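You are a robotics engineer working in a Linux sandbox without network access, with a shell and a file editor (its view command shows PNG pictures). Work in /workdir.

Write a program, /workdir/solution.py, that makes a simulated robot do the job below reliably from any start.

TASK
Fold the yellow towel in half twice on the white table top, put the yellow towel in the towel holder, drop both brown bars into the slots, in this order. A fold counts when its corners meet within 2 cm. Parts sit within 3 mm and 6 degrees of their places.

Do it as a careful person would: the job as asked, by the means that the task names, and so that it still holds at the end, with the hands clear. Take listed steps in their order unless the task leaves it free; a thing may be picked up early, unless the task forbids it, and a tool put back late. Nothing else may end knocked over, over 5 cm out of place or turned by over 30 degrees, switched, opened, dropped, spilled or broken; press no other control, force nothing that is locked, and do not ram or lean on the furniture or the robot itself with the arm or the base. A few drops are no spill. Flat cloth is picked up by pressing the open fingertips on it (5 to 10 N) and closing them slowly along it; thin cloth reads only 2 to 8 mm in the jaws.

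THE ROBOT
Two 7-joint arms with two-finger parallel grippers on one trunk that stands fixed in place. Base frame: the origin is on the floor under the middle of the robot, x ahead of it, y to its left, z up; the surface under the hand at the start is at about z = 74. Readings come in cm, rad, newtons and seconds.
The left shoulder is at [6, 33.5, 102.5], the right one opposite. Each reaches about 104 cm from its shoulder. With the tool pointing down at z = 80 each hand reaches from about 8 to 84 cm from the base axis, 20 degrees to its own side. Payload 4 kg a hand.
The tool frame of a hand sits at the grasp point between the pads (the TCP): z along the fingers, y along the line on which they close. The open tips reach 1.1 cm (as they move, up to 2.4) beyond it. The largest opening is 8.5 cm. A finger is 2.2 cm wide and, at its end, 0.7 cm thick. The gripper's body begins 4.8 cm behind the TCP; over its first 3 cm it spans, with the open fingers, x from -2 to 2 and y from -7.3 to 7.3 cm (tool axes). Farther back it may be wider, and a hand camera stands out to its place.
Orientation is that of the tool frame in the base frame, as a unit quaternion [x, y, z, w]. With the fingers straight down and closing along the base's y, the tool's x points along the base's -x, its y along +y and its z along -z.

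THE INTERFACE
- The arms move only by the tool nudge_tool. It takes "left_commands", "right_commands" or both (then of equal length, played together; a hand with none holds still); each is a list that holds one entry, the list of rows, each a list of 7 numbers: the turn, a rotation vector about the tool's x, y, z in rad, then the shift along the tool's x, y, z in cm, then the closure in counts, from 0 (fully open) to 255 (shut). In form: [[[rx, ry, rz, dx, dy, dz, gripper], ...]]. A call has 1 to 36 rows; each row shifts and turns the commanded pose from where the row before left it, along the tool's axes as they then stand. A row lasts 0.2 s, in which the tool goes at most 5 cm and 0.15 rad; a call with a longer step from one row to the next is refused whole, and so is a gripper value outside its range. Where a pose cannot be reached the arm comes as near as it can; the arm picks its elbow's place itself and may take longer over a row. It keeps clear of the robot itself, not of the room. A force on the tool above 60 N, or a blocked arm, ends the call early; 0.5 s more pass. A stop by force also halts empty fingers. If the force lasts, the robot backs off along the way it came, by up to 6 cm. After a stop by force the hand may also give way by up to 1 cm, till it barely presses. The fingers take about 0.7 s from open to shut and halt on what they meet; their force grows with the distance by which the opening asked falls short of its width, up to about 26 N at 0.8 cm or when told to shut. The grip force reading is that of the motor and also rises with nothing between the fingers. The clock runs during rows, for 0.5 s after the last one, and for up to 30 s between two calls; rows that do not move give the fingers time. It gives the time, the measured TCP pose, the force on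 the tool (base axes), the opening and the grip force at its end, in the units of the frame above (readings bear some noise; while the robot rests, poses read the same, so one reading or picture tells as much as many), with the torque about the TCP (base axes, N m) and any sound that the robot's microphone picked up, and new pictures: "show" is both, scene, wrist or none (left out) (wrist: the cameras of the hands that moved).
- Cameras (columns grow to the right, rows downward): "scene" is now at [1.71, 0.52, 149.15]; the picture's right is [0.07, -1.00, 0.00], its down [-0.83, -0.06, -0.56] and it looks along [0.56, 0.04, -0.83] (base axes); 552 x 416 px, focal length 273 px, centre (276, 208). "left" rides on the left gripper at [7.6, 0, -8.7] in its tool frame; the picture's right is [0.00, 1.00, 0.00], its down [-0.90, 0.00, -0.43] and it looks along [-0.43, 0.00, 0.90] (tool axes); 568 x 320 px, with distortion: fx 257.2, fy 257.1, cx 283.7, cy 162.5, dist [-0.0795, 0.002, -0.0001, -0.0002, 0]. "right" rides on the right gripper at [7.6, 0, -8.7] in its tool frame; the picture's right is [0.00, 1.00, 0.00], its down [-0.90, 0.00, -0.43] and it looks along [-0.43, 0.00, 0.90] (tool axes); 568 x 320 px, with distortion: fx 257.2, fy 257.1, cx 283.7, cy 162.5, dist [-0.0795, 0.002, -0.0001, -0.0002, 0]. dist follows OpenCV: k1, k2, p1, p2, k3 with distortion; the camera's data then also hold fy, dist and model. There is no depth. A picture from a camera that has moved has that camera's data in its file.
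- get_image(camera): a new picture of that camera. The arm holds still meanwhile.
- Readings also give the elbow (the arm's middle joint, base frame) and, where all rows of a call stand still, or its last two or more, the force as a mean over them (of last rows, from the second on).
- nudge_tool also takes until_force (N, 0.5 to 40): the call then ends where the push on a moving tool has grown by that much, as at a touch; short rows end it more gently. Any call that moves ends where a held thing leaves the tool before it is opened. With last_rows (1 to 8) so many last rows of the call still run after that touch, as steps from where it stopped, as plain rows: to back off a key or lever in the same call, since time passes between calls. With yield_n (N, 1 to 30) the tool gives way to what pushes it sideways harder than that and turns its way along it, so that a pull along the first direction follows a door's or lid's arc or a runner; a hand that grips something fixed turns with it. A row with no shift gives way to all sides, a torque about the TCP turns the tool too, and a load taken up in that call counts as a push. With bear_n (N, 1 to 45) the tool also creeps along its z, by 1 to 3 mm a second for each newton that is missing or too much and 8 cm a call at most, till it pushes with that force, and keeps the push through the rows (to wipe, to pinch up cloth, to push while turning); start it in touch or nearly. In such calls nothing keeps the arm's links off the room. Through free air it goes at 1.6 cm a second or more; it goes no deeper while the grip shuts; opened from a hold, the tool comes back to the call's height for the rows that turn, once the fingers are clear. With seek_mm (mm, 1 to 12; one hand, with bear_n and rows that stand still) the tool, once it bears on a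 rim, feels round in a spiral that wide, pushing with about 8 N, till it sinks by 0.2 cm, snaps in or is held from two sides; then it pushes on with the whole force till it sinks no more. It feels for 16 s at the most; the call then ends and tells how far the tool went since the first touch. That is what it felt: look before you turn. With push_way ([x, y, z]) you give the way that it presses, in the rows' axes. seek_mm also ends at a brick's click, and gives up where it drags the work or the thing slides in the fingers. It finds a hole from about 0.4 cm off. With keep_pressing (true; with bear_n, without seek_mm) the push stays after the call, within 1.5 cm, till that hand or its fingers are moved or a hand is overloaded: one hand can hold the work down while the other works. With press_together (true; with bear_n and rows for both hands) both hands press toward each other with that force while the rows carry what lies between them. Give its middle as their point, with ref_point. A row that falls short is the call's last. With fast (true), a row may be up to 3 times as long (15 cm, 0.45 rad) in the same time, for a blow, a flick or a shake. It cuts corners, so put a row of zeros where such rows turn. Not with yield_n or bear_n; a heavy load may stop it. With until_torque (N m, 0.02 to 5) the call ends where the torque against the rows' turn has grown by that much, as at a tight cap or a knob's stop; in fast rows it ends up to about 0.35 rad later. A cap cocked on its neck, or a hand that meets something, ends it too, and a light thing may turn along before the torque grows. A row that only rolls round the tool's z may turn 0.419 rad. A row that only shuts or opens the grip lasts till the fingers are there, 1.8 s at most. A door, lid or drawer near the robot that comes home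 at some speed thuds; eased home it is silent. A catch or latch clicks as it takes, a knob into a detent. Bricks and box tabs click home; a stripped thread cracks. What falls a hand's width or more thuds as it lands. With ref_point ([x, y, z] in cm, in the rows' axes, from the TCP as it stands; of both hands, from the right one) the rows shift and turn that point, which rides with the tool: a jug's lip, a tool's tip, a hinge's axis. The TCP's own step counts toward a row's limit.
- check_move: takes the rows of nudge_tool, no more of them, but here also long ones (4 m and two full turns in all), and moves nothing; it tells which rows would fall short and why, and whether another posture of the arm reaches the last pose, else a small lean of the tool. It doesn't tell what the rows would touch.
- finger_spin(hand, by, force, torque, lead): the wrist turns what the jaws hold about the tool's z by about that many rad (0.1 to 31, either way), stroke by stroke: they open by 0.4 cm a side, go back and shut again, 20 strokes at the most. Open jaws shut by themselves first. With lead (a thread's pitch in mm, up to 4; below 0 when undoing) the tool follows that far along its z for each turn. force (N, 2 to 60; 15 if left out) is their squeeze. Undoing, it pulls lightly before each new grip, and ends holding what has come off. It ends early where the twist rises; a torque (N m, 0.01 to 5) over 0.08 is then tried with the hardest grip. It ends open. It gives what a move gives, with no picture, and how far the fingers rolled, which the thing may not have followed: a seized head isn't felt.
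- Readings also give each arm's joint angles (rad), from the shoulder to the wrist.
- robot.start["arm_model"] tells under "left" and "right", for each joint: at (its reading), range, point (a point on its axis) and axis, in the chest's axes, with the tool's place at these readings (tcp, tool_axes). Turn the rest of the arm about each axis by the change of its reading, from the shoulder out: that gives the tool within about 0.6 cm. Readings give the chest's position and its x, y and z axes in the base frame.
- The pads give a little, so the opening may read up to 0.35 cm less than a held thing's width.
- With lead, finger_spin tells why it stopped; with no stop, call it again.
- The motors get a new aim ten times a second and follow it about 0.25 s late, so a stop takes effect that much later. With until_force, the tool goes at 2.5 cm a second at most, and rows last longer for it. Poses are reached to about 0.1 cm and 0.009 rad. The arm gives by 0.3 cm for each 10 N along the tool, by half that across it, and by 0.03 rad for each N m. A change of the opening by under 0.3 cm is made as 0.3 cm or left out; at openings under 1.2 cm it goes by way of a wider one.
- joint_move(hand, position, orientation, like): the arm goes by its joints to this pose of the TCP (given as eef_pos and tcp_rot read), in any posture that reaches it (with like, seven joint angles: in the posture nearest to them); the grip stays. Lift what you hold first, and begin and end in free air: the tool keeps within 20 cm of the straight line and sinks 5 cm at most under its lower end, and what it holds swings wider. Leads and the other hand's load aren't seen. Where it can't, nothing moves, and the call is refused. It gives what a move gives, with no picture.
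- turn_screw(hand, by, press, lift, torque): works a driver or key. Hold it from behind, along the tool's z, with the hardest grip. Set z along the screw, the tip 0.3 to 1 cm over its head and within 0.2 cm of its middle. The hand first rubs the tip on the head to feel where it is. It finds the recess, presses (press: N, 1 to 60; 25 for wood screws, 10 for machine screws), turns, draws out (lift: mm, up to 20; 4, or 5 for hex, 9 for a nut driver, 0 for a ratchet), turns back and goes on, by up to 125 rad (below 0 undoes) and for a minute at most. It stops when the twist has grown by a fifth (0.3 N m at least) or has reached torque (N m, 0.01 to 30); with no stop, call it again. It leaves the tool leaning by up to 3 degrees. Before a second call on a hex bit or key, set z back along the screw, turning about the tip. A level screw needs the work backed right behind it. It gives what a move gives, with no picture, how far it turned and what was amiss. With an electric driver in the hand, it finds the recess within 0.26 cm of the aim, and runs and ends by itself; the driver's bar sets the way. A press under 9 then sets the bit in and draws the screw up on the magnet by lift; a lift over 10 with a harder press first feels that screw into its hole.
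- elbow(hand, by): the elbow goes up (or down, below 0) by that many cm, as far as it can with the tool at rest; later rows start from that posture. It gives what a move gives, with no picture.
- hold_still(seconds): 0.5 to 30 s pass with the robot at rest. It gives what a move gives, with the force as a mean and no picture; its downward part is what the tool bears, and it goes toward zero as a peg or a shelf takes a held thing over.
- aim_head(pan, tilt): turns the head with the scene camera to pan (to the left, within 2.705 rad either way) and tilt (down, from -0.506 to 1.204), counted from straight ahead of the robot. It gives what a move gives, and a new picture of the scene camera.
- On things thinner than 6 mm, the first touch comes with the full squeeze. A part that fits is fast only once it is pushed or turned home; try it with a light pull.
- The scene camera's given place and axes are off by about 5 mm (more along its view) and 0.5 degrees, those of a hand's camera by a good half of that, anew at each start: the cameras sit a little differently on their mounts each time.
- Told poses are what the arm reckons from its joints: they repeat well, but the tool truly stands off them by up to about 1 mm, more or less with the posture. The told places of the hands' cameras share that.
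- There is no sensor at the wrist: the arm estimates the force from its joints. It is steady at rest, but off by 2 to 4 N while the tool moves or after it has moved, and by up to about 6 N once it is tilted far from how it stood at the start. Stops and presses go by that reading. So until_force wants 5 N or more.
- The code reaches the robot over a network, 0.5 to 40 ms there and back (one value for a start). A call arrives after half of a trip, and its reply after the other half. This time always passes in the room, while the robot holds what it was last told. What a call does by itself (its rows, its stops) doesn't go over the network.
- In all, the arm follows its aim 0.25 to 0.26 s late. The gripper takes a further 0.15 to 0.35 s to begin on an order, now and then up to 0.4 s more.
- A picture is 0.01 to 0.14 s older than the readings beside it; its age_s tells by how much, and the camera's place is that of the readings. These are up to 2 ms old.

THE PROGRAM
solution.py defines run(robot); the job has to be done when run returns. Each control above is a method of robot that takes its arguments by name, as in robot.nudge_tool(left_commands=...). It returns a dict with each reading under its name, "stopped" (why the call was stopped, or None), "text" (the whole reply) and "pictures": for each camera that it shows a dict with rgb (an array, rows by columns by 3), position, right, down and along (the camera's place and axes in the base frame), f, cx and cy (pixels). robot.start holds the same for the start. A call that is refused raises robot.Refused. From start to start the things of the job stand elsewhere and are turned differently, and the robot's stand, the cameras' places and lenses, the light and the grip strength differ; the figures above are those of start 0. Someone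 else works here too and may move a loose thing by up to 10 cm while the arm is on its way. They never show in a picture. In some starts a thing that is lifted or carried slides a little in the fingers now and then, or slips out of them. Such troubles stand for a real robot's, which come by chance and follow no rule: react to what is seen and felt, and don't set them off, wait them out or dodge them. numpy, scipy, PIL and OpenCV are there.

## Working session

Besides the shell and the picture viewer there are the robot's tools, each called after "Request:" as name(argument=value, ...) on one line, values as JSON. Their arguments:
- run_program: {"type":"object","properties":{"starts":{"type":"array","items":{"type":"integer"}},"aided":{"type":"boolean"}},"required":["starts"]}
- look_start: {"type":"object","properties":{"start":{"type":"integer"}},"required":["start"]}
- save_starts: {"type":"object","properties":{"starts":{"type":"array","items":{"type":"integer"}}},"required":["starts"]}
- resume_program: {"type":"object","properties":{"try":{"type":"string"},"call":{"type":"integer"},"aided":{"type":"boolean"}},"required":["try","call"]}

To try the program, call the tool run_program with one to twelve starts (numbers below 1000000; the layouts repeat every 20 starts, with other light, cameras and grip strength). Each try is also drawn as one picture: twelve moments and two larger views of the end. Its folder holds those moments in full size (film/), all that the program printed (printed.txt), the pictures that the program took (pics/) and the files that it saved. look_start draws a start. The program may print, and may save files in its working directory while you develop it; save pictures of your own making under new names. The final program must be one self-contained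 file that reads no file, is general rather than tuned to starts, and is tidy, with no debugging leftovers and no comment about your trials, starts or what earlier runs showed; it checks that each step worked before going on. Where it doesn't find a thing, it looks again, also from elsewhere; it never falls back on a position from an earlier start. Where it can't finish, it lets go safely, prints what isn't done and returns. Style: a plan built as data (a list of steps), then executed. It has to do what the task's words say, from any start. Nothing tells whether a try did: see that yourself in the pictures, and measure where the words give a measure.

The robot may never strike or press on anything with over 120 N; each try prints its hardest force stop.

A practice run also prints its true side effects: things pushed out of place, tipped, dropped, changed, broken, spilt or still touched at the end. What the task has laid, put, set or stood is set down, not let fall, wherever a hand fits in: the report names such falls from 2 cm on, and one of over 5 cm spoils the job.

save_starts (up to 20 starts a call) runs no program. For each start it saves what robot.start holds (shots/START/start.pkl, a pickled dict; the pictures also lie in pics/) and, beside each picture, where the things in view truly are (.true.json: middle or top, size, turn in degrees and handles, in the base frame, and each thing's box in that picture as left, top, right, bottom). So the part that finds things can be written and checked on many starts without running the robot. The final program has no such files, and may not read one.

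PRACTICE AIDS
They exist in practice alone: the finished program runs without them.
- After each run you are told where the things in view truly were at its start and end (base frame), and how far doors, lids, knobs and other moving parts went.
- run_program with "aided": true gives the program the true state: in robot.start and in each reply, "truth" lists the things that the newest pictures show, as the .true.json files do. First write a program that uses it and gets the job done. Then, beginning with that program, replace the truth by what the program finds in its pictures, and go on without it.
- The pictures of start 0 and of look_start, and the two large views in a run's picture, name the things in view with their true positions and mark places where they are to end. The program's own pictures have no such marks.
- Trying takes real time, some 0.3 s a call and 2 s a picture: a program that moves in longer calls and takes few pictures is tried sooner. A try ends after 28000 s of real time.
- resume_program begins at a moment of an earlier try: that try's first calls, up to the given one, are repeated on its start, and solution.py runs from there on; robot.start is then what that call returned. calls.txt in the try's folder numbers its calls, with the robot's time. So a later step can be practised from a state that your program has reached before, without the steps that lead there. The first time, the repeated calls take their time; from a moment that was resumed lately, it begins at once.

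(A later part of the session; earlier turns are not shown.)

```bash
cd /workdir && ls && wc -l src/*.py && cat src/a_base.py
```

```text
b3.sh
b4.sh
build.sh
camlib.py
col.py
dry.py
exp.py
f1.py
final.py
fitik.py
hist.pkl
kin.py
last.sh
lg.py
lg2.py
lg3.py
lib0.py
lib1.py
lib2.py
lib3.py
lib4.py
lib5.py
lib6.py
log.txt
mkres.py
mkres2.py
mock.py
mock2.py
mont.py
off.py
pic.py
pics
r3.sh
res.sh
res2.sh
runs
seg.py
shots
show.py
solution.py
src
start0
t1.py
t10.py
t11.py
t12.py
t13.py
t14.py
t15.py
t16.py
t17.py
t18.py
t19.py
t2.py
t20.py
t21.py
t22.py
t23.py
t24.py
t25.py
t26.py
t27.py
t3.py
t4.py
t5.py
t6.py
t7.py
t8.py
t9.py
truthlib.py
v
v3.sh
var.sh
var2.sh
    79 src/a_base.py
    78 src/b_view.py
   222 src/c_find.py
   146 src/d_rig.py
   530 src/e_job.py
   503 src/e_job_old.py
    46 src/f_plan.py
     4 src/lays.py
    11 src/r1.py
     2 src/var.py
     7 src/x1.py
    18 src/x10.py
    64 src/x11.py
     5 src/x12.py
    14 src/x13.py
     8 src/x14.py
    13 src/x15.py
    22 src/x16.py
    11 src/x17.py
    28 src/x2.py
    12 src/x3.py
    25 src/x4b.py
     6 src/x5.py
    40 src/x6.py
    81 src/x7.py
    61 src/x7_old.py
    26 src/x8.py
    10 src/x9.py
    71 src/z_dbg.py
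  2143 total
"""Folds the yellow towel twice, lays it in the towel holder and sets both bars into the holder's slots.

Lengths are in cm, angles in rad, places in the robot's base frame.
"""
from collections import namedtuple
from contextlib import suppress
from functools import cached_property, partial

import cv2
import numpy as np
from scipy.ndimage import gaussian_filter, gaussian_filter1d, maximum_filter1d
from scipy.optimize import least_squares
from scipy.spatial.transform import Rotation

X, Y, Z = np.eye(3)
QUARTER = np.pi / 2
HANDS = ("left", "right")

TABLE = 74.0
TOWEL_WIDTH, TOWEL_LENGTH = 30.0, 42.0
HOLDER_SIZE = (30.6, 23.6)
HOLDER_FLOOR, HOLDER_RIM, SLOT_BOTTOM, SLOT_TOP = TABLE + 0.8, TABLE + 3.0, TABLE + 4.0, TABLE + 6.0
SLOT_OFFSET = 6.0
BAR_LENGTH, BAR_WIDTH, BAR_HEIGHT = 24.2, 1.8, 2.0

Place = namedtuple("Place", "middle angle slope", defaults=[0.0])
Pose = namedtuple("Pose", "point axes gap")


class Trouble(Exception):
    """Something did not come out as planned."""


def require(condition, complaint):
    if not condition:
        raise Trouble(complaint)


# ---------------------------------------------------------------- geometry

def unit(v):
    return v / np.linalg.norm(v)


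def turn(vector):
    return cv2.Rodrigues(np.asarray(vector, float))[0]


def turn_between(axes, goal):
    return Rotation.from_matrix(axes.T @ goal).as_rotvec()


def way(angle):
    return np.array([np.cos(angle), np.sin(angle), 0.0])


def heading(v):
    return np.arctan2(v[1], v[0])


def at(point, z):
    return np.array([point[0], point[1], z], float)


def apart(a, b):
    return np.hypot(a[0] - b[0], a[1] - b[1])


def steps(count):
    return np.linspace(0, 1, count + 1)[1:]


def eased(count):
    return (1 - np.cos(np.pi * steps(count))) / 2


def blend(a, b, share):
    return a + (b - a) * share
```

```bash
cd /workdir && cat src/d_rig.py
```

```text
# ---------------------------------------------------------------- moving the arms

DOWN = np.diag([-1.0, 1.0, -1.0])
SHOULDER = {"left": np.array([6.0, 33.5, 102.5]), "right": np.array([6.0, -33.5, 102.5])}
# The left elbow leans in, away from the wall, except where it must make room for the right arm.
SWIVEL = {"left": np.radians(-22), "right": np.radians(-30)}
SWIVEL_OUT = np.radians(22)
WRIST_TO_TIP, WRIST_REACH = 33.35, 71.0
OPEN = 8.5


def tip_depth(gap):
    """How far the fingertips reach beyond the TCP at this opening."""
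    return 2.4 - 5.715 * (1 - np.sqrt(1 - (gap / 11.43 - 0.1045) ** 2))


def tip_pose(hand, tip, yaw, gap, tilt=np.zeros(3), level=False):
    """Fingers down with their tips at a point, leaning as far as the reach needs.

    With `level` the hand leans only about the jaws' line, so that both fingertips stay at one height.
    """
    upright = turn(tilt) @ turn(Z * yaw) @ DOWN
    about = unit(np.cross(upright[:, 2], tip - SHOULDER[hand]))
    if level:
        about = upright[:, 1] * np.sign(upright[:, 1] @ about)
    for lean in np.radians(np.arange(0, 60, 0.25)):
        axes = turn(about * lean) @ upright
        if np.linalg.norm(tip - WRIST_TO_TIP * axes[:, 2] - SHOULDER[hand]) <= WRIST_REACH:
            break
    return Pose(tip - axes[:, 2] * tip_depth(gap), axes, gap)


class Arm:
    """The kinematics of one arm, used to choose its posture."""

    def __init__(self, model, chest):
        self.zero, self.limits = np.array(model["at"]), np.array(model["range"])
        self.pivots, self.tcp = np.array(model["point"]) + chest, np.array(model["tcp"]) + chest
        self.joint_axes, self.tool_axes = np.array(model["axis"]), np.array(model["tool_axes"]).T

    def forward(self, joints):
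        """The TCP, the tool's axes and the elbow's swivel about the line from shoulder to wrist."""
        axes, shift, pivots = np.eye(3), np.zeros(3), []
        for axis, pivot, angle in zip(self.joint_axes, self.pivots, joints - self.zero):
            pivots.append(axes @ pivot + shift)
            joint = turn(unit(axis) * angle)
            shift, axes = axes @ (pivot - joint @ pivot) + shift, axes @ joint
        line, elbow = unit(pivots[5] - pivots[1]), pivots[3] - pivots[1]
        left = unit(np.cross(Z, line))
        return axes @ self.tcp + shift, axes @ self.tool_axes, np.arctan2(elbow @ left, elbow @ np.cross(line, left))

    def joints_for(self, pose, swivel, guess):
        def misfit(joints):
            point, axes, now = self.forward(joints)
            return np.r_[point - pose.point, 30 * turn_between(axes, pose.axes), 10 * (now - swivel)]

        low, high = self.limits.T
        return least_squares(misfit, np.clip(guess, low + 0.05, high - 0.05), bounds=(low + 0.01, high - 0.01)).x


class Rig:
    """The robot's controls, in terms of poses in the base frame."""

    def __init__(self, robot):
        self.robot, self.state = robot, robot.start
        self.arms = {h: Arm(robot.start["arm_model"][h], np.array(robot.start["chest position"])) for h in HANDS}
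        self.mounts = {camera: np.zeros(6) for camera in (*HANDS, "scene")}

    def gap(self, hand):
        return self.state[hand + "_finger_gap"]

    def pose(self, hand, gap):
        """Where the hand is now, with this opening."""
        axes = Rotation.from_quat(self.state[hand + "_tcp_rot"]).as_matrix()
        return Pose(np.array(self.state[hand + "_eef_pos"], float), axes, gap)

    def tip(self, hand):
        point, axes, gap = self.pose(hand, self.gap(hand))
        return point + axes[:, 2] * tip_depth(min(gap, OPEN))

    def follow(self, path, stride=3.0, **options):
        """Goes through waypoints, each a dict of hand to Pose, in one row or more to each.

        Returns True if a move by feel ended early.
        """
        now = {hand: self.pose(hand, None) for hand in path[0]}
        rows = []
        for goal in path:
            legs = {h: (goal[h].point - now[h].point, turn_between(now[h].axes, goal[h].axes)) for h in now}
            count = max(1, *(int(np.ceil(max(np.linalg.norm(s) / stride, np.linalg.norm(t) / 0.12))) for s, t in legs.values()))
            rows += [{h: Pose(now[h].point + s * share, now[h].axes @ turn(t * share), goal[h].gap)
                      for h, (s, t) in legs.items()} for share in steps(count)]
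            now = goal
        for first in range(0, len(rows), 36):
            part = rows[first:first + 36]
            self.state = self.robot.nudge_tool(**{h + "_commands": [self.commands(h, part)] for h in now}, **options)
            stopped = self.state["stopped"]
            if stopped and options:
                return True
            require(not stopped, stopped)
            require(options or all(np.linalg.norm(self.pose(h, None).point - part[-1][h].point) < 1.5 for h in now),
                    "a hand fell short of its pose")
        return False

    def commands(self, hand, rows):
        commands, before = [], self.pose(hand, None)
        for pose in (row[hand] for row in rows):
            closure = np.clip(255 * (1 - pose.gap / OPEN), 0, 255)
            command = np.r_[turn_between(before.axes, pose.axes), (pose.point - before.point) @ before.axes, closure]
            commands.append(np.round(command, 5).tolist())
            before = pose
        return commands

    def move(self, goal, stride=4.0, **options):
        return self.follow([goal], stride, **options)

    def fingers(self, hands, gaps, **options):
        return self.follow([{hand: self.pose(hand, gap) for hand in hands} for gap in gaps], **options)

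    def shift(self, hands, offset, gap, stride=1.5, **options):
        poses = {hand: self.pose(hand, gap) for hand in hands}
        return self.move({hand: p._replace(point=p.point + offset) for hand, p in poses.items()}, stride, **options)

    def seat(self, hand, tip, yaw, gap=OPEN, swivel=None):
        """Goes through free air to a pose, in the posture with the elbow up and the wrist wound to `yaw`."""
        pose = tip_pose(hand, tip, yaw, gap)
        bearing, side = heading(tip - SHOULDER[hand]), np.sign(SHOULDER[hand][1])
        guess = [-side * bearing, 0.8, 0, 1.2, 0, 1.1, np.pi - side * (yaw - bearing)]
        self.state = self.robot.joint_move(
            hand=hand, position=pose.point.tolist(), orientation=Rotation.from_matrix(pose.axes).as_quat().tolist(),
            like=self.arms[hand].joints_for(pose, swivel or SWIVEL[hand], guess).tolist())
        require(not self.state["stopped"], self.state["stopped"])
        if abs(self.gap(hand) - gap) > 1:
            self.fingers([hand], [gap])

    def raise_elbow(self, hand):
        try:
            self.state = self.robot.elbow(hand=hand, by=15)
        except self.robot.Refused:
            pass

    def look(self, camera):
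        self.state = self.robot.hold_still(seconds=0.5)
        return View(self.robot.get_image(camera=camera)["pictures"][camera], self.mounts[camera])
```

```bash
cd /workdir && cat src/e_job.py
```

```text
# ---------------------------------------------------------------- what is known of the table

CALIBRATION_LOOKS = [(-7, -6, 19, 30), (0, -6, 15, 90), (7, -3, 19, 180), (8, -28, 21, 180)]


class Job:
    """The robot and the latest knowledge of where things are."""

    def __init__(self, robot):
        self.rig = Rig(robot)
        self.holder = None      # its Place
        self.bench = None       # a free spot on the table that both hands reach
        self.towel = None       # its middle
        self.filled = set()     # the sides, 1 (far) or -1 (near), whose slots hold a bar
        self.astray = []        # Places of bars that lie on the holder outside the slots

    def near_holder(self, dx, dy, z):
        return at(self.holder.middle + turn(Z * self.holder.angle) @ [dx, dy, 0], z)

    def park_right(self):
        self.rig.seat("right", np.array([36.0, -58.0, 100.0]), -QUARTER)

    def park_left(self):
        self.rig.seat("left", np.array([38.0, 24.0, 112.0]), QUARTER)

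    def scene_views(self):
        """The scene camera's picture, then more of them with the arms out of the way and the head turned."""
        yield self.rig.look("scene")
        self.park_right()
        self.park_left()
        for pan in (0.45, -0.45, 0.0):
            self.rig.robot.aim_head(pan=pan, tilt=1.0)
            yield self.rig.look("scene")

    def let_go(self):
        """Lowers what the hands hold, opens them and lifts them clear."""
        rig = self.rig
        holding = [hand for hand in HANDS if 0.12 < rig.gap(hand) < BAR_WIDTH + 0.6]
        if holding:
            rig.shift(holding, Z * (TABLE + 0.6 - min(rig.tip(hand)[2] for hand in holding)), 0, 1.0, until_force=7)
            rig.fingers(holding, [2.6, 4.0])
        for hand in HANDS:
            if rig.tip(hand)[2] < TABLE + 17:
                rig.fingers([hand], [4.0])
                rig.shift([hand], Z * (TABLE + 18 - rig.tip(hand)[2]), 4.0)


def look_at_holder(job):
    """Measures the holder's place from above, searching for it if need be; returns the view."""
    def guesses():
        if job.holder:
            yield job.holder
        yield from filter(None, (spot_holder(view, (50, 25), 25) for view in job.scene_views()))

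    for job.holder in guesses():
        for height in (18, 24):
            job.rig.seat("left", job.near_holder(0, -7, TABLE + height), job.holder.angle + QUARTER)
            view = job.rig.look("left")
            if place := measure_holder(view, job.holder):
                job.holder = place
                return view
    raise Trouble("the holder was not found")


def surveyed(job):
    return job.bench is not None


def survey(job):
    """Finds the holder and calibrates the left hand's camera on it."""
    rig = job.rig
    job.park_right()
    look_at_holder(job)
    views = []
    for dx, dy, height, yaw in CALIBRATION_LOOKS:
        rig.move({"left": tip_pose("left", job.near_holder(dx, dy, TABLE + height), np.radians(yaw), OPEN)})
        views.append(rig.look("left"))
    place, mount = fit_holder(views, job.holder, calibrate=True)
    require(place and (abs(mount) < 5 * MOUNT_PLAY).all(), "the looks at the holder do not agree")
    job.holder, rig.mounts["left"] = place, mount
    job.bench = at(place.middle + [np.clip(50 - place.middle[0], -1.5, 7), -30.5, 0], TABLE)


# ---------------------------------------------------------------- the towel

class Grip(namedtuple("Grip", "spans yaws")):
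    """Both hands on one line across the towel, at `spans` from its middle, jaws square to the line."""

    def tips(self, line):
        return {hand: line.middle + span * way(line.angle) for hand, span in zip(HANDS, self.spans)}

    def poses(self, line, z, gap=0.0, tilts=(0, 0), toward=X, level=False):
        return {hand: tip_pose(hand, at(tip, z), line.angle + yaw, gap, np.cross(Z, toward) * np.radians(tilt), level)
                for (hand, tip), yaw, tilt in zip(self.tips(line).items(), self.yaws, tilts)}


# How a hanging towel is laid: its size along the way, how far it hangs from the fingertips, the runs before and
# after it unrolls, the fingertips' last height, the hands' tilts at the beginning and at the end, and the opening
# that lets go.
Lay = namedtuple("Lay", "length hang lead drag low tilts_first tilts_last release")

FIRST_GRIP = Grip((13.1, -13.1), (np.pi, -np.pi))
SECOND_GRIP = Grip((8.6, -8.6), (np.pi, 0.0))
CARRY_GRIP = Grip((8.6, -8.6), (np.pi, 0.0))
FIRST_GAP, SECOND_GAP = 4.2, 8.0
FIRST_LAY = Lay(TOWEL_LENGTH / 2, 19.1, 4.5, 3.5, 0.9, (0, 0), (10, 10), 3.8)
SECOND_LAY = Lay(TOWEL_WIDTH / 2, 11.25, 4.5, 4.5, 1.2, (0, 0), (15, 50), 2.4)
HOLDER_LAY = Lay(TOWEL_WIDTH / 2, 7.5, 3.5, 2.6, 0.9, (15, 38), (0, 20), 7.6)
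TOWEL_SIZES = [(TOWEL_WIDTH, TOWEL_LENGTH), (TOWEL_LENGTH / 2, TOWEL_WIDTH), (TOWEL_LENGTH / 2, TOWEL_WIDTH / 2)]
CLOTH_PRESS = 7
PLY = 0.118     # of the towel, as the jaws read it
FIRST_SHIFT, SECOND_SHIFT, HEM_INSET = -0.1, 0.0, 2.15
SPINE_INSET, SPINE_REACH = 7.6, 8.5
SPINE_PRESS, SPINE_ROWS = 14, 33


def measure_towel(job, folds):
    """The corners of the towel's outline, seen from above; searches for it if need be."""
    def guesses():
        for _ in range(0 if job.towel is None else 3):
            yield job.towel
        for view in job.scene_views():
            if (found := spot_towel(view)) is not None:
                yield found
                yield job.towel

    rig = job.rig
    for guess in guesses():
        rig.seat("right", at(guess - [9, 28, 0], TABLE + 21), 0.0 if folds else -np.pi)
        rig.seat("left", at(guess + [TOWEL_SIZES[folds][0] / 2 - 5, 3, 0], TABLE + 21), np.pi, swivel=SWIVEL_OUT)
        view = rig.look("left")
        corners = towel_corners(view, guess, TABLE + 0.2 * (1 + folds))
        found = spot_towel(view) if corners is None else corners.mean(0)
        job.towel = guess if found is None else found
        if corners is not None and apart(guess, job.towel) < 4:
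            return corners
    raise Trouble("the towel's outline was not seen")


def has_size(corners, folds, tolerance):
    return (abs(side_lengths(corners) - np.tile(TOWEL_SIZES[folds], 2)) < tolerance).all()


def folded(job, folds):
    return has_size(measure_towel(job, folds), folds, 2.0)


def hover(job, poses, corners):
    job.rig.move(poses)
    require(cloth_areas(job.rig.look("left"), corners, 2.0)[1] < 25, "the towel has been moved")


def require_cloth(rig):
    require(all(rig.gap(hand) > 0.1 for hand in HANDS), "a hand does not hold the towel")


def finish_pinch(rig):
    """Eases the press, so that the table's friction does not keep the fingers from shutting."""
    eased_off = {hand: (pose := rig.pose(hand, 0))._replace(point=pose.point + Z * 0.1) for hand in HANDS}
    rig.follow([eased_off] * 6)
    require_cloth(rig)


def pinch(job, grip, line, corners, gap):
    """Presses the open fingertips on the cloth to either side of a line and shuts them slowly along it."""
    rig = job.rig
    hover(job, grip.poses(line, TABLE + 10, gap, level=True), corners)
    rig.move(grip.poses(line, TABLE + 1, gap, level=True), 2.0)
    for _ in range(5):      # a fingertip that lifts off for a moment ends the call
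        rig.fingers(HANDS, [gap] * 8, bear_n=CLOTH_PRESS)
        if not rig.fingers(HANDS, [*np.arange(gap - 0.35, 1.1, -0.35), 0], bear_n=CLOTH_PRESS):
            break
        gap = min(rig.gap(hand) for hand in HANDS)
    finish_pinch(rig)


def unpinch(rig, grip, line, gap):
    """Sets the pinched cloth back on the table and spreads it flat with the opening fingertips."""
    rig.move(grip.poses(line, TABLE + 0.6, level=True), 0.7)
    rig.fingers(HANDS, [0] * 5, bear_n=CLOTH_PRESS)
    rig.fingers(HANDS, [*np.arange(1.3, gap, 0.35), gap, gap, gap], bear_n=CLOTH_PRESS)
    rig.shift(HANDS, Z * 8, gap)


def pinch_spine(job, grip, line, corners, reach):
    """Pinches the folded edge: one fingertip rests on the cloth at `line`, the other sweeps the edge up to it."""
    rig = job.rig
    inward = way(line.angle + QUARTER)
    upright = grip.poses(line, TABLE, level=True)

    def poses(z, gap):
        result = {}
        for hand, tip in grip.tips(line).items():
            axes = turn(np.cross(inward, Z) * np.arcsin(0.25 / (gap + 0.7))) @ upright[hand].axes
            jaws = axes[:, 1] * np.sign(axes[:, 1] @ inward)
            result[hand] = Pose(at(tip, z) - jaws * gap / 2 - axes[:, 2] * tip_depth(gap), axes, gap)
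        return result

    hover(job, poses(TABLE + 10, reach), corners)
    rig.move(poses(TABLE + 1.3, reach), 2.0)
    rig.fingers(HANDS, [reach] * 8, bear_n=SPINE_PRESS)
    offsets = {hand: rig.pose(hand, None).point - pose.point for hand, pose in poses(TABLE, reach).items()}
    gaps = list(np.linspace(reach, 1.3, SPINE_ROWS))
    # The fingers lag a row behind their orders, so each row's pose is that for the opening before.
    rig.follow([{hand: Pose(p.point + offsets[hand], p.axes, order) for hand, p in poses(TABLE, gap).items()}
                for gap, order in zip(gaps + [1.0] * 3, gaps[1:] + [0] * 4)], bear_n=SPINE_PRESS)
    finish_pinch(rig)


def lift(rig, grip, line, height):
    """Lifts the pinched towel till it hangs free; returns the line that the fingertips are on."""
    first = min(rig.tip(hand)[2] for hand in HANDS)
    rig.follow([grip.poses(line, blend(first, TABLE + 0.2 + height, share)) for share in steps(int(3 + height / 2.5))])
    require_cloth(rig)
    return Place(at(line.middle, TABLE + 0.2 + height), line.angle)


def lay_path(lay, goal, toward):
    """Fingertip places that land the hanging towel's hem, unroll the rest from there and pull it straight."""
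    high, low = 3.2, lay.low
    runs = np.cumsum([0, lay.lead, 1.05 * (lay.hang - 0.8 - high), lay.drag, high - low])
    heights = [lay.hang + 2.2, lay.hang - 0.8, high, high, low]
    start = goal + toward * (lay.hang - lay.length / 2 - runs[-1])
    return [(start + toward * run + Z * np.interp(run, runs, heights), run / runs[-1])
            for run in np.unique(np.r_[np.linspace(0, runs[-1], int(runs[-1] / 0.9)), runs].round(2))]


def swing(rig, grip, line, goal, tilts_from, tilts_to, toward):
    """Carries the hanging towel, at its height, to another line."""
    z = line.middle[2]
    rig.follow([grip.poses(Place(blend(line.middle, goal.middle, s), blend(line.angle, goal.angle, s)), z,
                           tilts=blend(np.array(tilts_from), np.array(tilts_to), s), toward=toward) for s in eased(18)])
    require_cloth(rig)
    return Place(at(goal.middle, z), goal.angle)


def release(rig, opening):
    """Opens the jaws without sinking the lower fingertip, and draws them back out of the cloth."""
    poses = {hand: rig.pose(hand, None) for hand in HANDS}

    def row(gap, back):
        return {hand: Pose(point + Z * abs(axes[2, 1]) * (gap - 0.4) / 2 - axes[:, 2] * back, axes, gap)
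                for hand, (point, axes, _) in poses.items()}

    rig.follow([row(gap, 0) for gap in [1.4, *blend(1.4, opening, steps(2)), opening]]
               + [row(opening, back) for back in 5 * steps(5)])
    rig.shift(HANDS, Z * 5, opening)


def lay_down(rig, grip, line, lay, goal, toward):
    """Carries the hanging towel on and lays it flat, with its middle at the goal and its fold foremost."""
    path = lay_path(lay, goal, toward)
    line = swing(rig, grip, line, Place(path[0][0], heading(toward) + QUARTER), lay.tilts_first, lay.tilts_first, toward)
    first, last = np.array(lay.tilts_first), np.array(lay.tilts_last)
    lead_in = [(blend(line.middle, path[0][0], share), 0) for share in steps(4)]
    rig.follow([grip.poses(Place(point, line.angle), point[2], tilts=blend(first, last, share ** 2), toward=toward)
                for point, share in lead_in + path])
    release(rig, lay.release)


def fold(job, grip, line, lay, goal, toward):
    """Lifts the towel by its pinched middle, so that the halves hang together, and lays them down."""
    job.towel = goal
    lay_down(job.rig, grip, lift(job.rig, grip, line, lay.hang + 4.7), lay, goal, toward)


def fold_once(job):
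    far_left, near_left, near_right, far_right = corners = measure_towel(job, 0)
    require(has_size(corners, 0, 9), "the towel does not lie spread out")
    angle = heading(far_left - near_left + far_right - near_right)
    line = Place(job.towel + way(angle + QUARTER) * FIRST_SHIFT, angle)
    pinch(job, FIRST_GRIP, line, corners, FIRST_GAP)
    fold(job, FIRST_GRIP, line, FIRST_LAY, job.bench, X)


def fold_twice(job):
    _, near_left, near_right, _ = corners = measure_towel(job, 1)
    require(has_size(corners, 1, 5), "the towel does not lie folded once")
    angle = heading(near_left - near_right) - QUARTER
    line = Place((near_left + near_right) / 2 + way(angle) * (HEM_INSET - SECOND_GRIP.spans[1])
                 + way(angle + QUARTER) * SECOND_SHIFT, angle)
    pinch(job, SECOND_GRIP, line, corners, SECOND_GAP)
    lift(job.rig, SECOND_GRIP, line, 2.0)
    if job.rig.gap("right") < 3.6 * PLY:
        unpinch(job.rig, SECOND_GRIP, line, SECOND_GAP)
        raise Trouble("the lower layer is not in the fingers")
    fold(job, SECOND_GRIP, line, SECOND_LAY, job.bench + Y * 2.0, -Y)


def stowed(job):
    if apart(job.towel, job.holder.middle) > HOLDER_SIZE[1] / 2:
        return False
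    job.park_right()
    view = look_at_holder(job)
    rim = np.array([job.near_holder(x * HOLDER_SIZE[0] / 2, y * HOLDER_SIZE[1] / 2, HOLDER_RIM)
                    for x, y in ((1, 1), (-1, 1), (-1, -1), (1, -1))])
    within, beyond = cloth_areas(view, rim, 0.0)
    return within > np.prod(TOWEL_SIZES[2]) / 3 and beyond < 5


def stow_towel(job):
    rig, grip, lay = job.rig, CARRY_GRIP, HOLDER_LAY
    _, _, near_right, far_right = corners = measure_towel(job, 2)
    require(has_size(corners, 2, 5) and apart(job.towel, job.holder.middle) > 19, "the towel does not lie folded on the table")
    angle = heading(far_right - near_right)
    line = Place(near_right + way(angle) * (HEM_INSET - grip.spans[1]) + way(angle + QUARTER) * SPINE_INSET, angle)
    pinch_spine(job, grip, line, corners, SPINE_REACH)
    line = lift(rig, grip, Place(line.middle - way(angle + QUARTER) * 0.5, angle), 18.8)
    halfway = Place(blend(line.middle, job.holder.middle, 0.6), job.holder.angle)
    line = swing(rig, grip, line, halfway, (0, 0), lay.tilts_first, -Y)
    rig.raise_elbow("left")
    for _ in range(3):
        line = swing(rig, grip, line, job.holder, lay.tilts_first, lay.tilts_first, -Y)
        was, job.holder = job.holder, measure_holder(rig.look("left"), job.holder) or job.holder
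        if apart(was.middle, job.holder.middle) < 2:
            break
    job.towel = job.holder.middle
    lay_down(rig, grip, line, lay, job.near_holder(0, -1.7, HOLDER_FLOOR), way(job.holder.angle - QUARTER))


# ---------------------------------------------------------------- the bars

BAR_OPENING = 4.2
BAR_GRIP_HEIGHT = 0.4       # of the fingertips over the bar's underside
TABLE_CLEARANCE = 3.2       # of a carried bar's underside
SLOT_CLEARANCE = SLOT_TOP - SLOT_BOTTOM + 1.6
SIDES = (1, -1)
LEFT_REACH = 62             # from the shoulder, with the hand upright
HANDOVER_YAW = {"left": np.pi, "right": 0.0}
HANDOVER_BACK = 3.5


def bar_pose(hand, bar, rise, gap, back=0.0, aside=0.0):
    """The hand across a bar, `rise` over the height of the grip and `back` from its middle toward the camera."""
    tip = bar.middle + turn(Z * bar.angle) @ [-back, aside, BAR_GRIP_HEIGHT + rise]
    return {hand: tip_pose(hand, tip, bar.angle, gap, level=True)}


def slot_place(job, side):
    return Place(job.near_holder(side * SLOT_OFFSET, 0, SLOT_BOTTOM), job.holder.angle + QUARTER)


def bar_ends(bar):
    along = way(bar.angle) * np.cos(bar.slope) + Z * np.sin(bar.slope)
    return bar.middle + np.outer([1, -1], along) * BAR_LENGTH / 2


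def in_slot(job, bar, side):
    slot = slot_place(job, side)
    errors = (bar_ends(bar) - slot.middle) @ turn(Z * slot.angle)
    return (abs(errors[:, 1:]) < [0.6, 1.1]).all() and abs(errors[:, 0].mean()) < 1.2


def locate_bar(job, hand, bar):
    """Measures the bar that lies about here; returns its place and whether it lies on its side."""
    rig = job.rig
    lowest = np.radians(15 if hand == "left" else -172)
    bar = bar._replace(angle=lowest + (bar.angle - lowest) % np.pi)
    rig.seat(hand, at(bar.middle - way(bar.angle) * 6.5, TABLE + 19), bar.angle)
    for _ in range(4):
        views = []
        for aside in (np.copysign(5, (SHOULDER[hand] - bar.middle) @ way(bar.angle + QUARTER)), 0):
            rig.move(bar_pose(hand, bar, 11, OPEN, back=6.5, aside=aside))
            views.append(rig.look(hand))
        was, (bar, rolled) = bar, measure_bar(views[1], views[0], bar.middle)
        require(abs(bar.middle[2] - TABLE - 4) < 6, "what was seen is no bar")
        if np.linalg.norm(was.middle - bar.middle) < 1.5 and way(was.angle) @ way(bar.angle) > 0.995:
            return (Place(at(bar.middle, TABLE), bar.angle) if lies_flat(bar) else bar), rolled
    raise Trouble("the bar does not lie still")


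def bars_seated(job, count):
    """Looks which slots hold a bar, and notes any bar that lies on the holder outside them."""
    guesses = spot_bars(look_at_holder(job), at(job.holder.middle, SLOT_BOTTOM), 12)
    bars = [locate_bar(job, "left", guess)[0] for guess in guesses]
    job.filled = {side for side in SIDES for bar in bars if in_slot(job, bar, side)}
    job.astray = [bar for bar in bars if not any(in_slot(job, bar, side) for side in SIDES)]
    return len(job.filled) >= count


def nearer_hand(bar):
    return "left" if apart(bar.middle, SHOULDER["left"]) < LEFT_REACH or bar.middle[1] > 0 else "right"


def find_loose_bar(job):
    """The hand for the next bar, the bar's place, and whether it lies on its side."""
    def guesses():
        while job.astray:
            yield job.astray.pop()
        for view in job.scene_views():
            seated = [view.on_plane(view.pixels(slot_place(job, side).middle), TABLE) for side in job.filled]
            for bar in sorted(spot_bars(view, job.bench - Y * 15, 42), key=lambda bar: -bar.middle[1]):
                if all(apart(bar.middle, other) > 5 for other in seated):
                    yield bar

    for guess in guesses():
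        hand = nearer_hand(guess)
        if hand == "left":
            job.park_right()
        try:
            bar, rolled = locate_bar(job, hand, guess)
        except (Trouble, job.rig.robot.Refused):
            continue
        if not any(in_slot(job, bar, side) for side in SIDES):
            return hand, bar, rolled
    raise Trouble("no loose bar was found")


def require_bar(rig, hand):
    require(abs(rig.gap(hand) - BAR_WIDTH) < 0.5, "the bar is not in the fingers")


def settle(rig, goal):
    """Goes to a pose and takes out what error is left."""
    rig.move(goal, 2.0)
    rig.move(goal)


def close_on_bar(rig, hand):
    rig.fingers([hand], [3.0, 2.2, 0, 0])
    require_bar(rig, hand)


def take_bar(job, hand, bar, height, back=0.0):
    """Grips a bar and lifts its underside to a height; returns how far back of its middle it is held."""
    rig = job.rig
    settle(rig, bar_pose(hand, bar, 3, BAR_OPENING, back))
    rig.move(bar_pose(hand, bar, 0, BAR_OPENING, back), 0.5, until_force=10)
    require(rig.tip(hand)[2] < bar.middle[2] + BAR_HEIGHT - 0.7, "the fingers met something")
    close_on_bar(rig, hand)
    held = (bar.middle - rig.tip(hand)) @ way(bar.angle)
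    rig.shift([hand], Z * (height - bar.middle[2]), 0)
    require_bar(rig, hand)
    return held


def set_bar_down(job, hand, goal, back):
    rig = job.rig
    rig.move(bar_pose(hand, goal, TABLE_CLEARANCE, 0, back), 2.0)
    require_bar(rig, hand)
    rig.move(bar_pose(hand, goal, 0.05, 0, back), 0.4, until_force=7)
    rig.fingers([hand], [2.6, BAR_OPENING])
    rig.shift([hand], Z * 14, BAR_OPENING, 2.5)
    job.park_right()
    return goal


def lies_flat(bar):
    return (bar_ends(bar)[:, 2] < TABLE + 1.1).all()


def bring_to_bench(job, hand, bar):
    """Sets a bar down where the left hand reaches it; returns that place."""
    goal = Place(job.bench, np.copysign(QUARTER, SHOULDER[hand][1]))
    droop = abs(np.sin(bar.slope)) * BAR_LENGTH / 2
    height = TABLE + TABLE_CLEARANCE if lies_flat(bar) else max(bar.middle[2], SLOT_TOP) + droop + 1.5
    held = take_bar(job, hand, bar, height)
    job.rig.move(bar_pose(hand, goal, height - TABLE, 0, held), 2.0)
    return set_bar_down(job, hand, goal, held)


def roll_upright(job, giver, bar):
    """Passes a bar that lies on its side to the other hand, the two at a right angle, and sets it on the bench."""
    rig, taker = job.rig, "left" if giver == "right" else "right"
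    places = {hand: Place(job.bench, yaw) for hand, yaw in HANDOVER_YAW.items()}
    axis = job.bench + Z * (TABLE_CLEARANCE + BAR_HEIGHT / 2)

    def leaning(hand, away, gap):
        point, axes, _ = bar_pose(hand, places[hand], TABLE_CLEARANCE + away, gap, HANDOVER_BACK)[hand]
        roll = turn(-X * np.copysign(QUARTER / 2, SHOULDER[hand][1]))
        return {hand: Pose(axis + roll @ (point - axis), roll @ axes, gap)}

    take_bar(job, giver, bar, TABLE + TABLE_CLEARANCE, HANDOVER_BACK)
    rig.move(bar_pose(giver, places[giver], TABLE_CLEARANCE, 0, HANDOVER_BACK), 2.0)
    rig.move(leaning(giver, 0, 0), 2.0)
    rig.seat(taker, at(job.bench + Y * np.copysign(28, SHOULDER[taker][1]), TABLE + 24), HANDOVER_YAW[taker])
    require_bar(rig, giver)
    rig.move(leaning(taker, 9, BAR_OPENING))
    rig.move(leaning(taker, 0, BAR_OPENING), 1.0, until_force=10)
    close_on_bar(rig, taker)
    rig.fingers([giver], [2.6, BAR_OPENING])
    rig.move(leaning(giver, 24, BAR_OPENING), 2.5)
    return set_bar_down(job, taker, places[taker], HANDOVER_BACK)


def line_up(job, side, held):
    """Holds the bar over its slots, following the holder if that has been moved."""
    rig = job.rig
    for _ in range(5):
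        settle(rig, bar_pose("left", slot_place(job, side), SLOT_CLEARANCE, 0, back=held))
        require_bar(rig, "left")
        place, _ = fit_holder([rig.look("left")], job.holder)
        if place is None:
            rig.move(bar_pose("left", slot_place(job, 0), 13, 0, back=7), 2.0)
            place = measure_holder(rig.look("left"), job.holder)
            require(place, "the holder is not where it was seen")
        was, job.holder = job.holder, place
        if apart(was.middle, place.middle) < 0.5:
            return
    raise Trouble("the holder does not stand still")


def slot_bar(job):
    rig, side = job.rig, max(set(SIDES) - job.filled)
    hand, bar, rolled = find_loose_bar(job)
    for _ in range(3):
        if hand == "left" and lies_flat(bar) and not rolled:
            break
        guess = (roll_upright if rolled and lies_flat(bar) else bring_to_bench)(job, hand, bar)
        hand, (bar, rolled) = "left", locate_bar(job, "left", guess)
    require(lies_flat(bar) and not rolled, "the bar does not lie upright on the table")
    held = take_bar(job, "left", bar, SLOT_BOTTOM + SLOT_CLEARANCE)
    line_up(job, side, held)
    settle(rig, bar_pose("left", slot_place(job, side), SLOT_CLEARANCE - 0.8, 0, back=held))
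    rig.move(bar_pose("left", slot_place(job, side), 0, 0, back=held), 0.25, until_force=5)
    require_bar(rig, "left")
    if rig.tip("left")[2] > SLOT_BOTTOM + BAR_GRIP_HEIGHT + 0.7:
        rig.fingers(["left"], [0] * 3, bear_n=8, seek_mm=4)
    rig.fingers(["left"], [2.6, BAR_OPENING])
    rig.shift(["left"], Z * 10, BAR_OPENING)


def hands_clear(job):
    return all(job.rig.tip(hand)[2] > TABLE + 24 for hand in HANDS)


def clear_hands(job):
    job.park_right()
    job.park_left()
```

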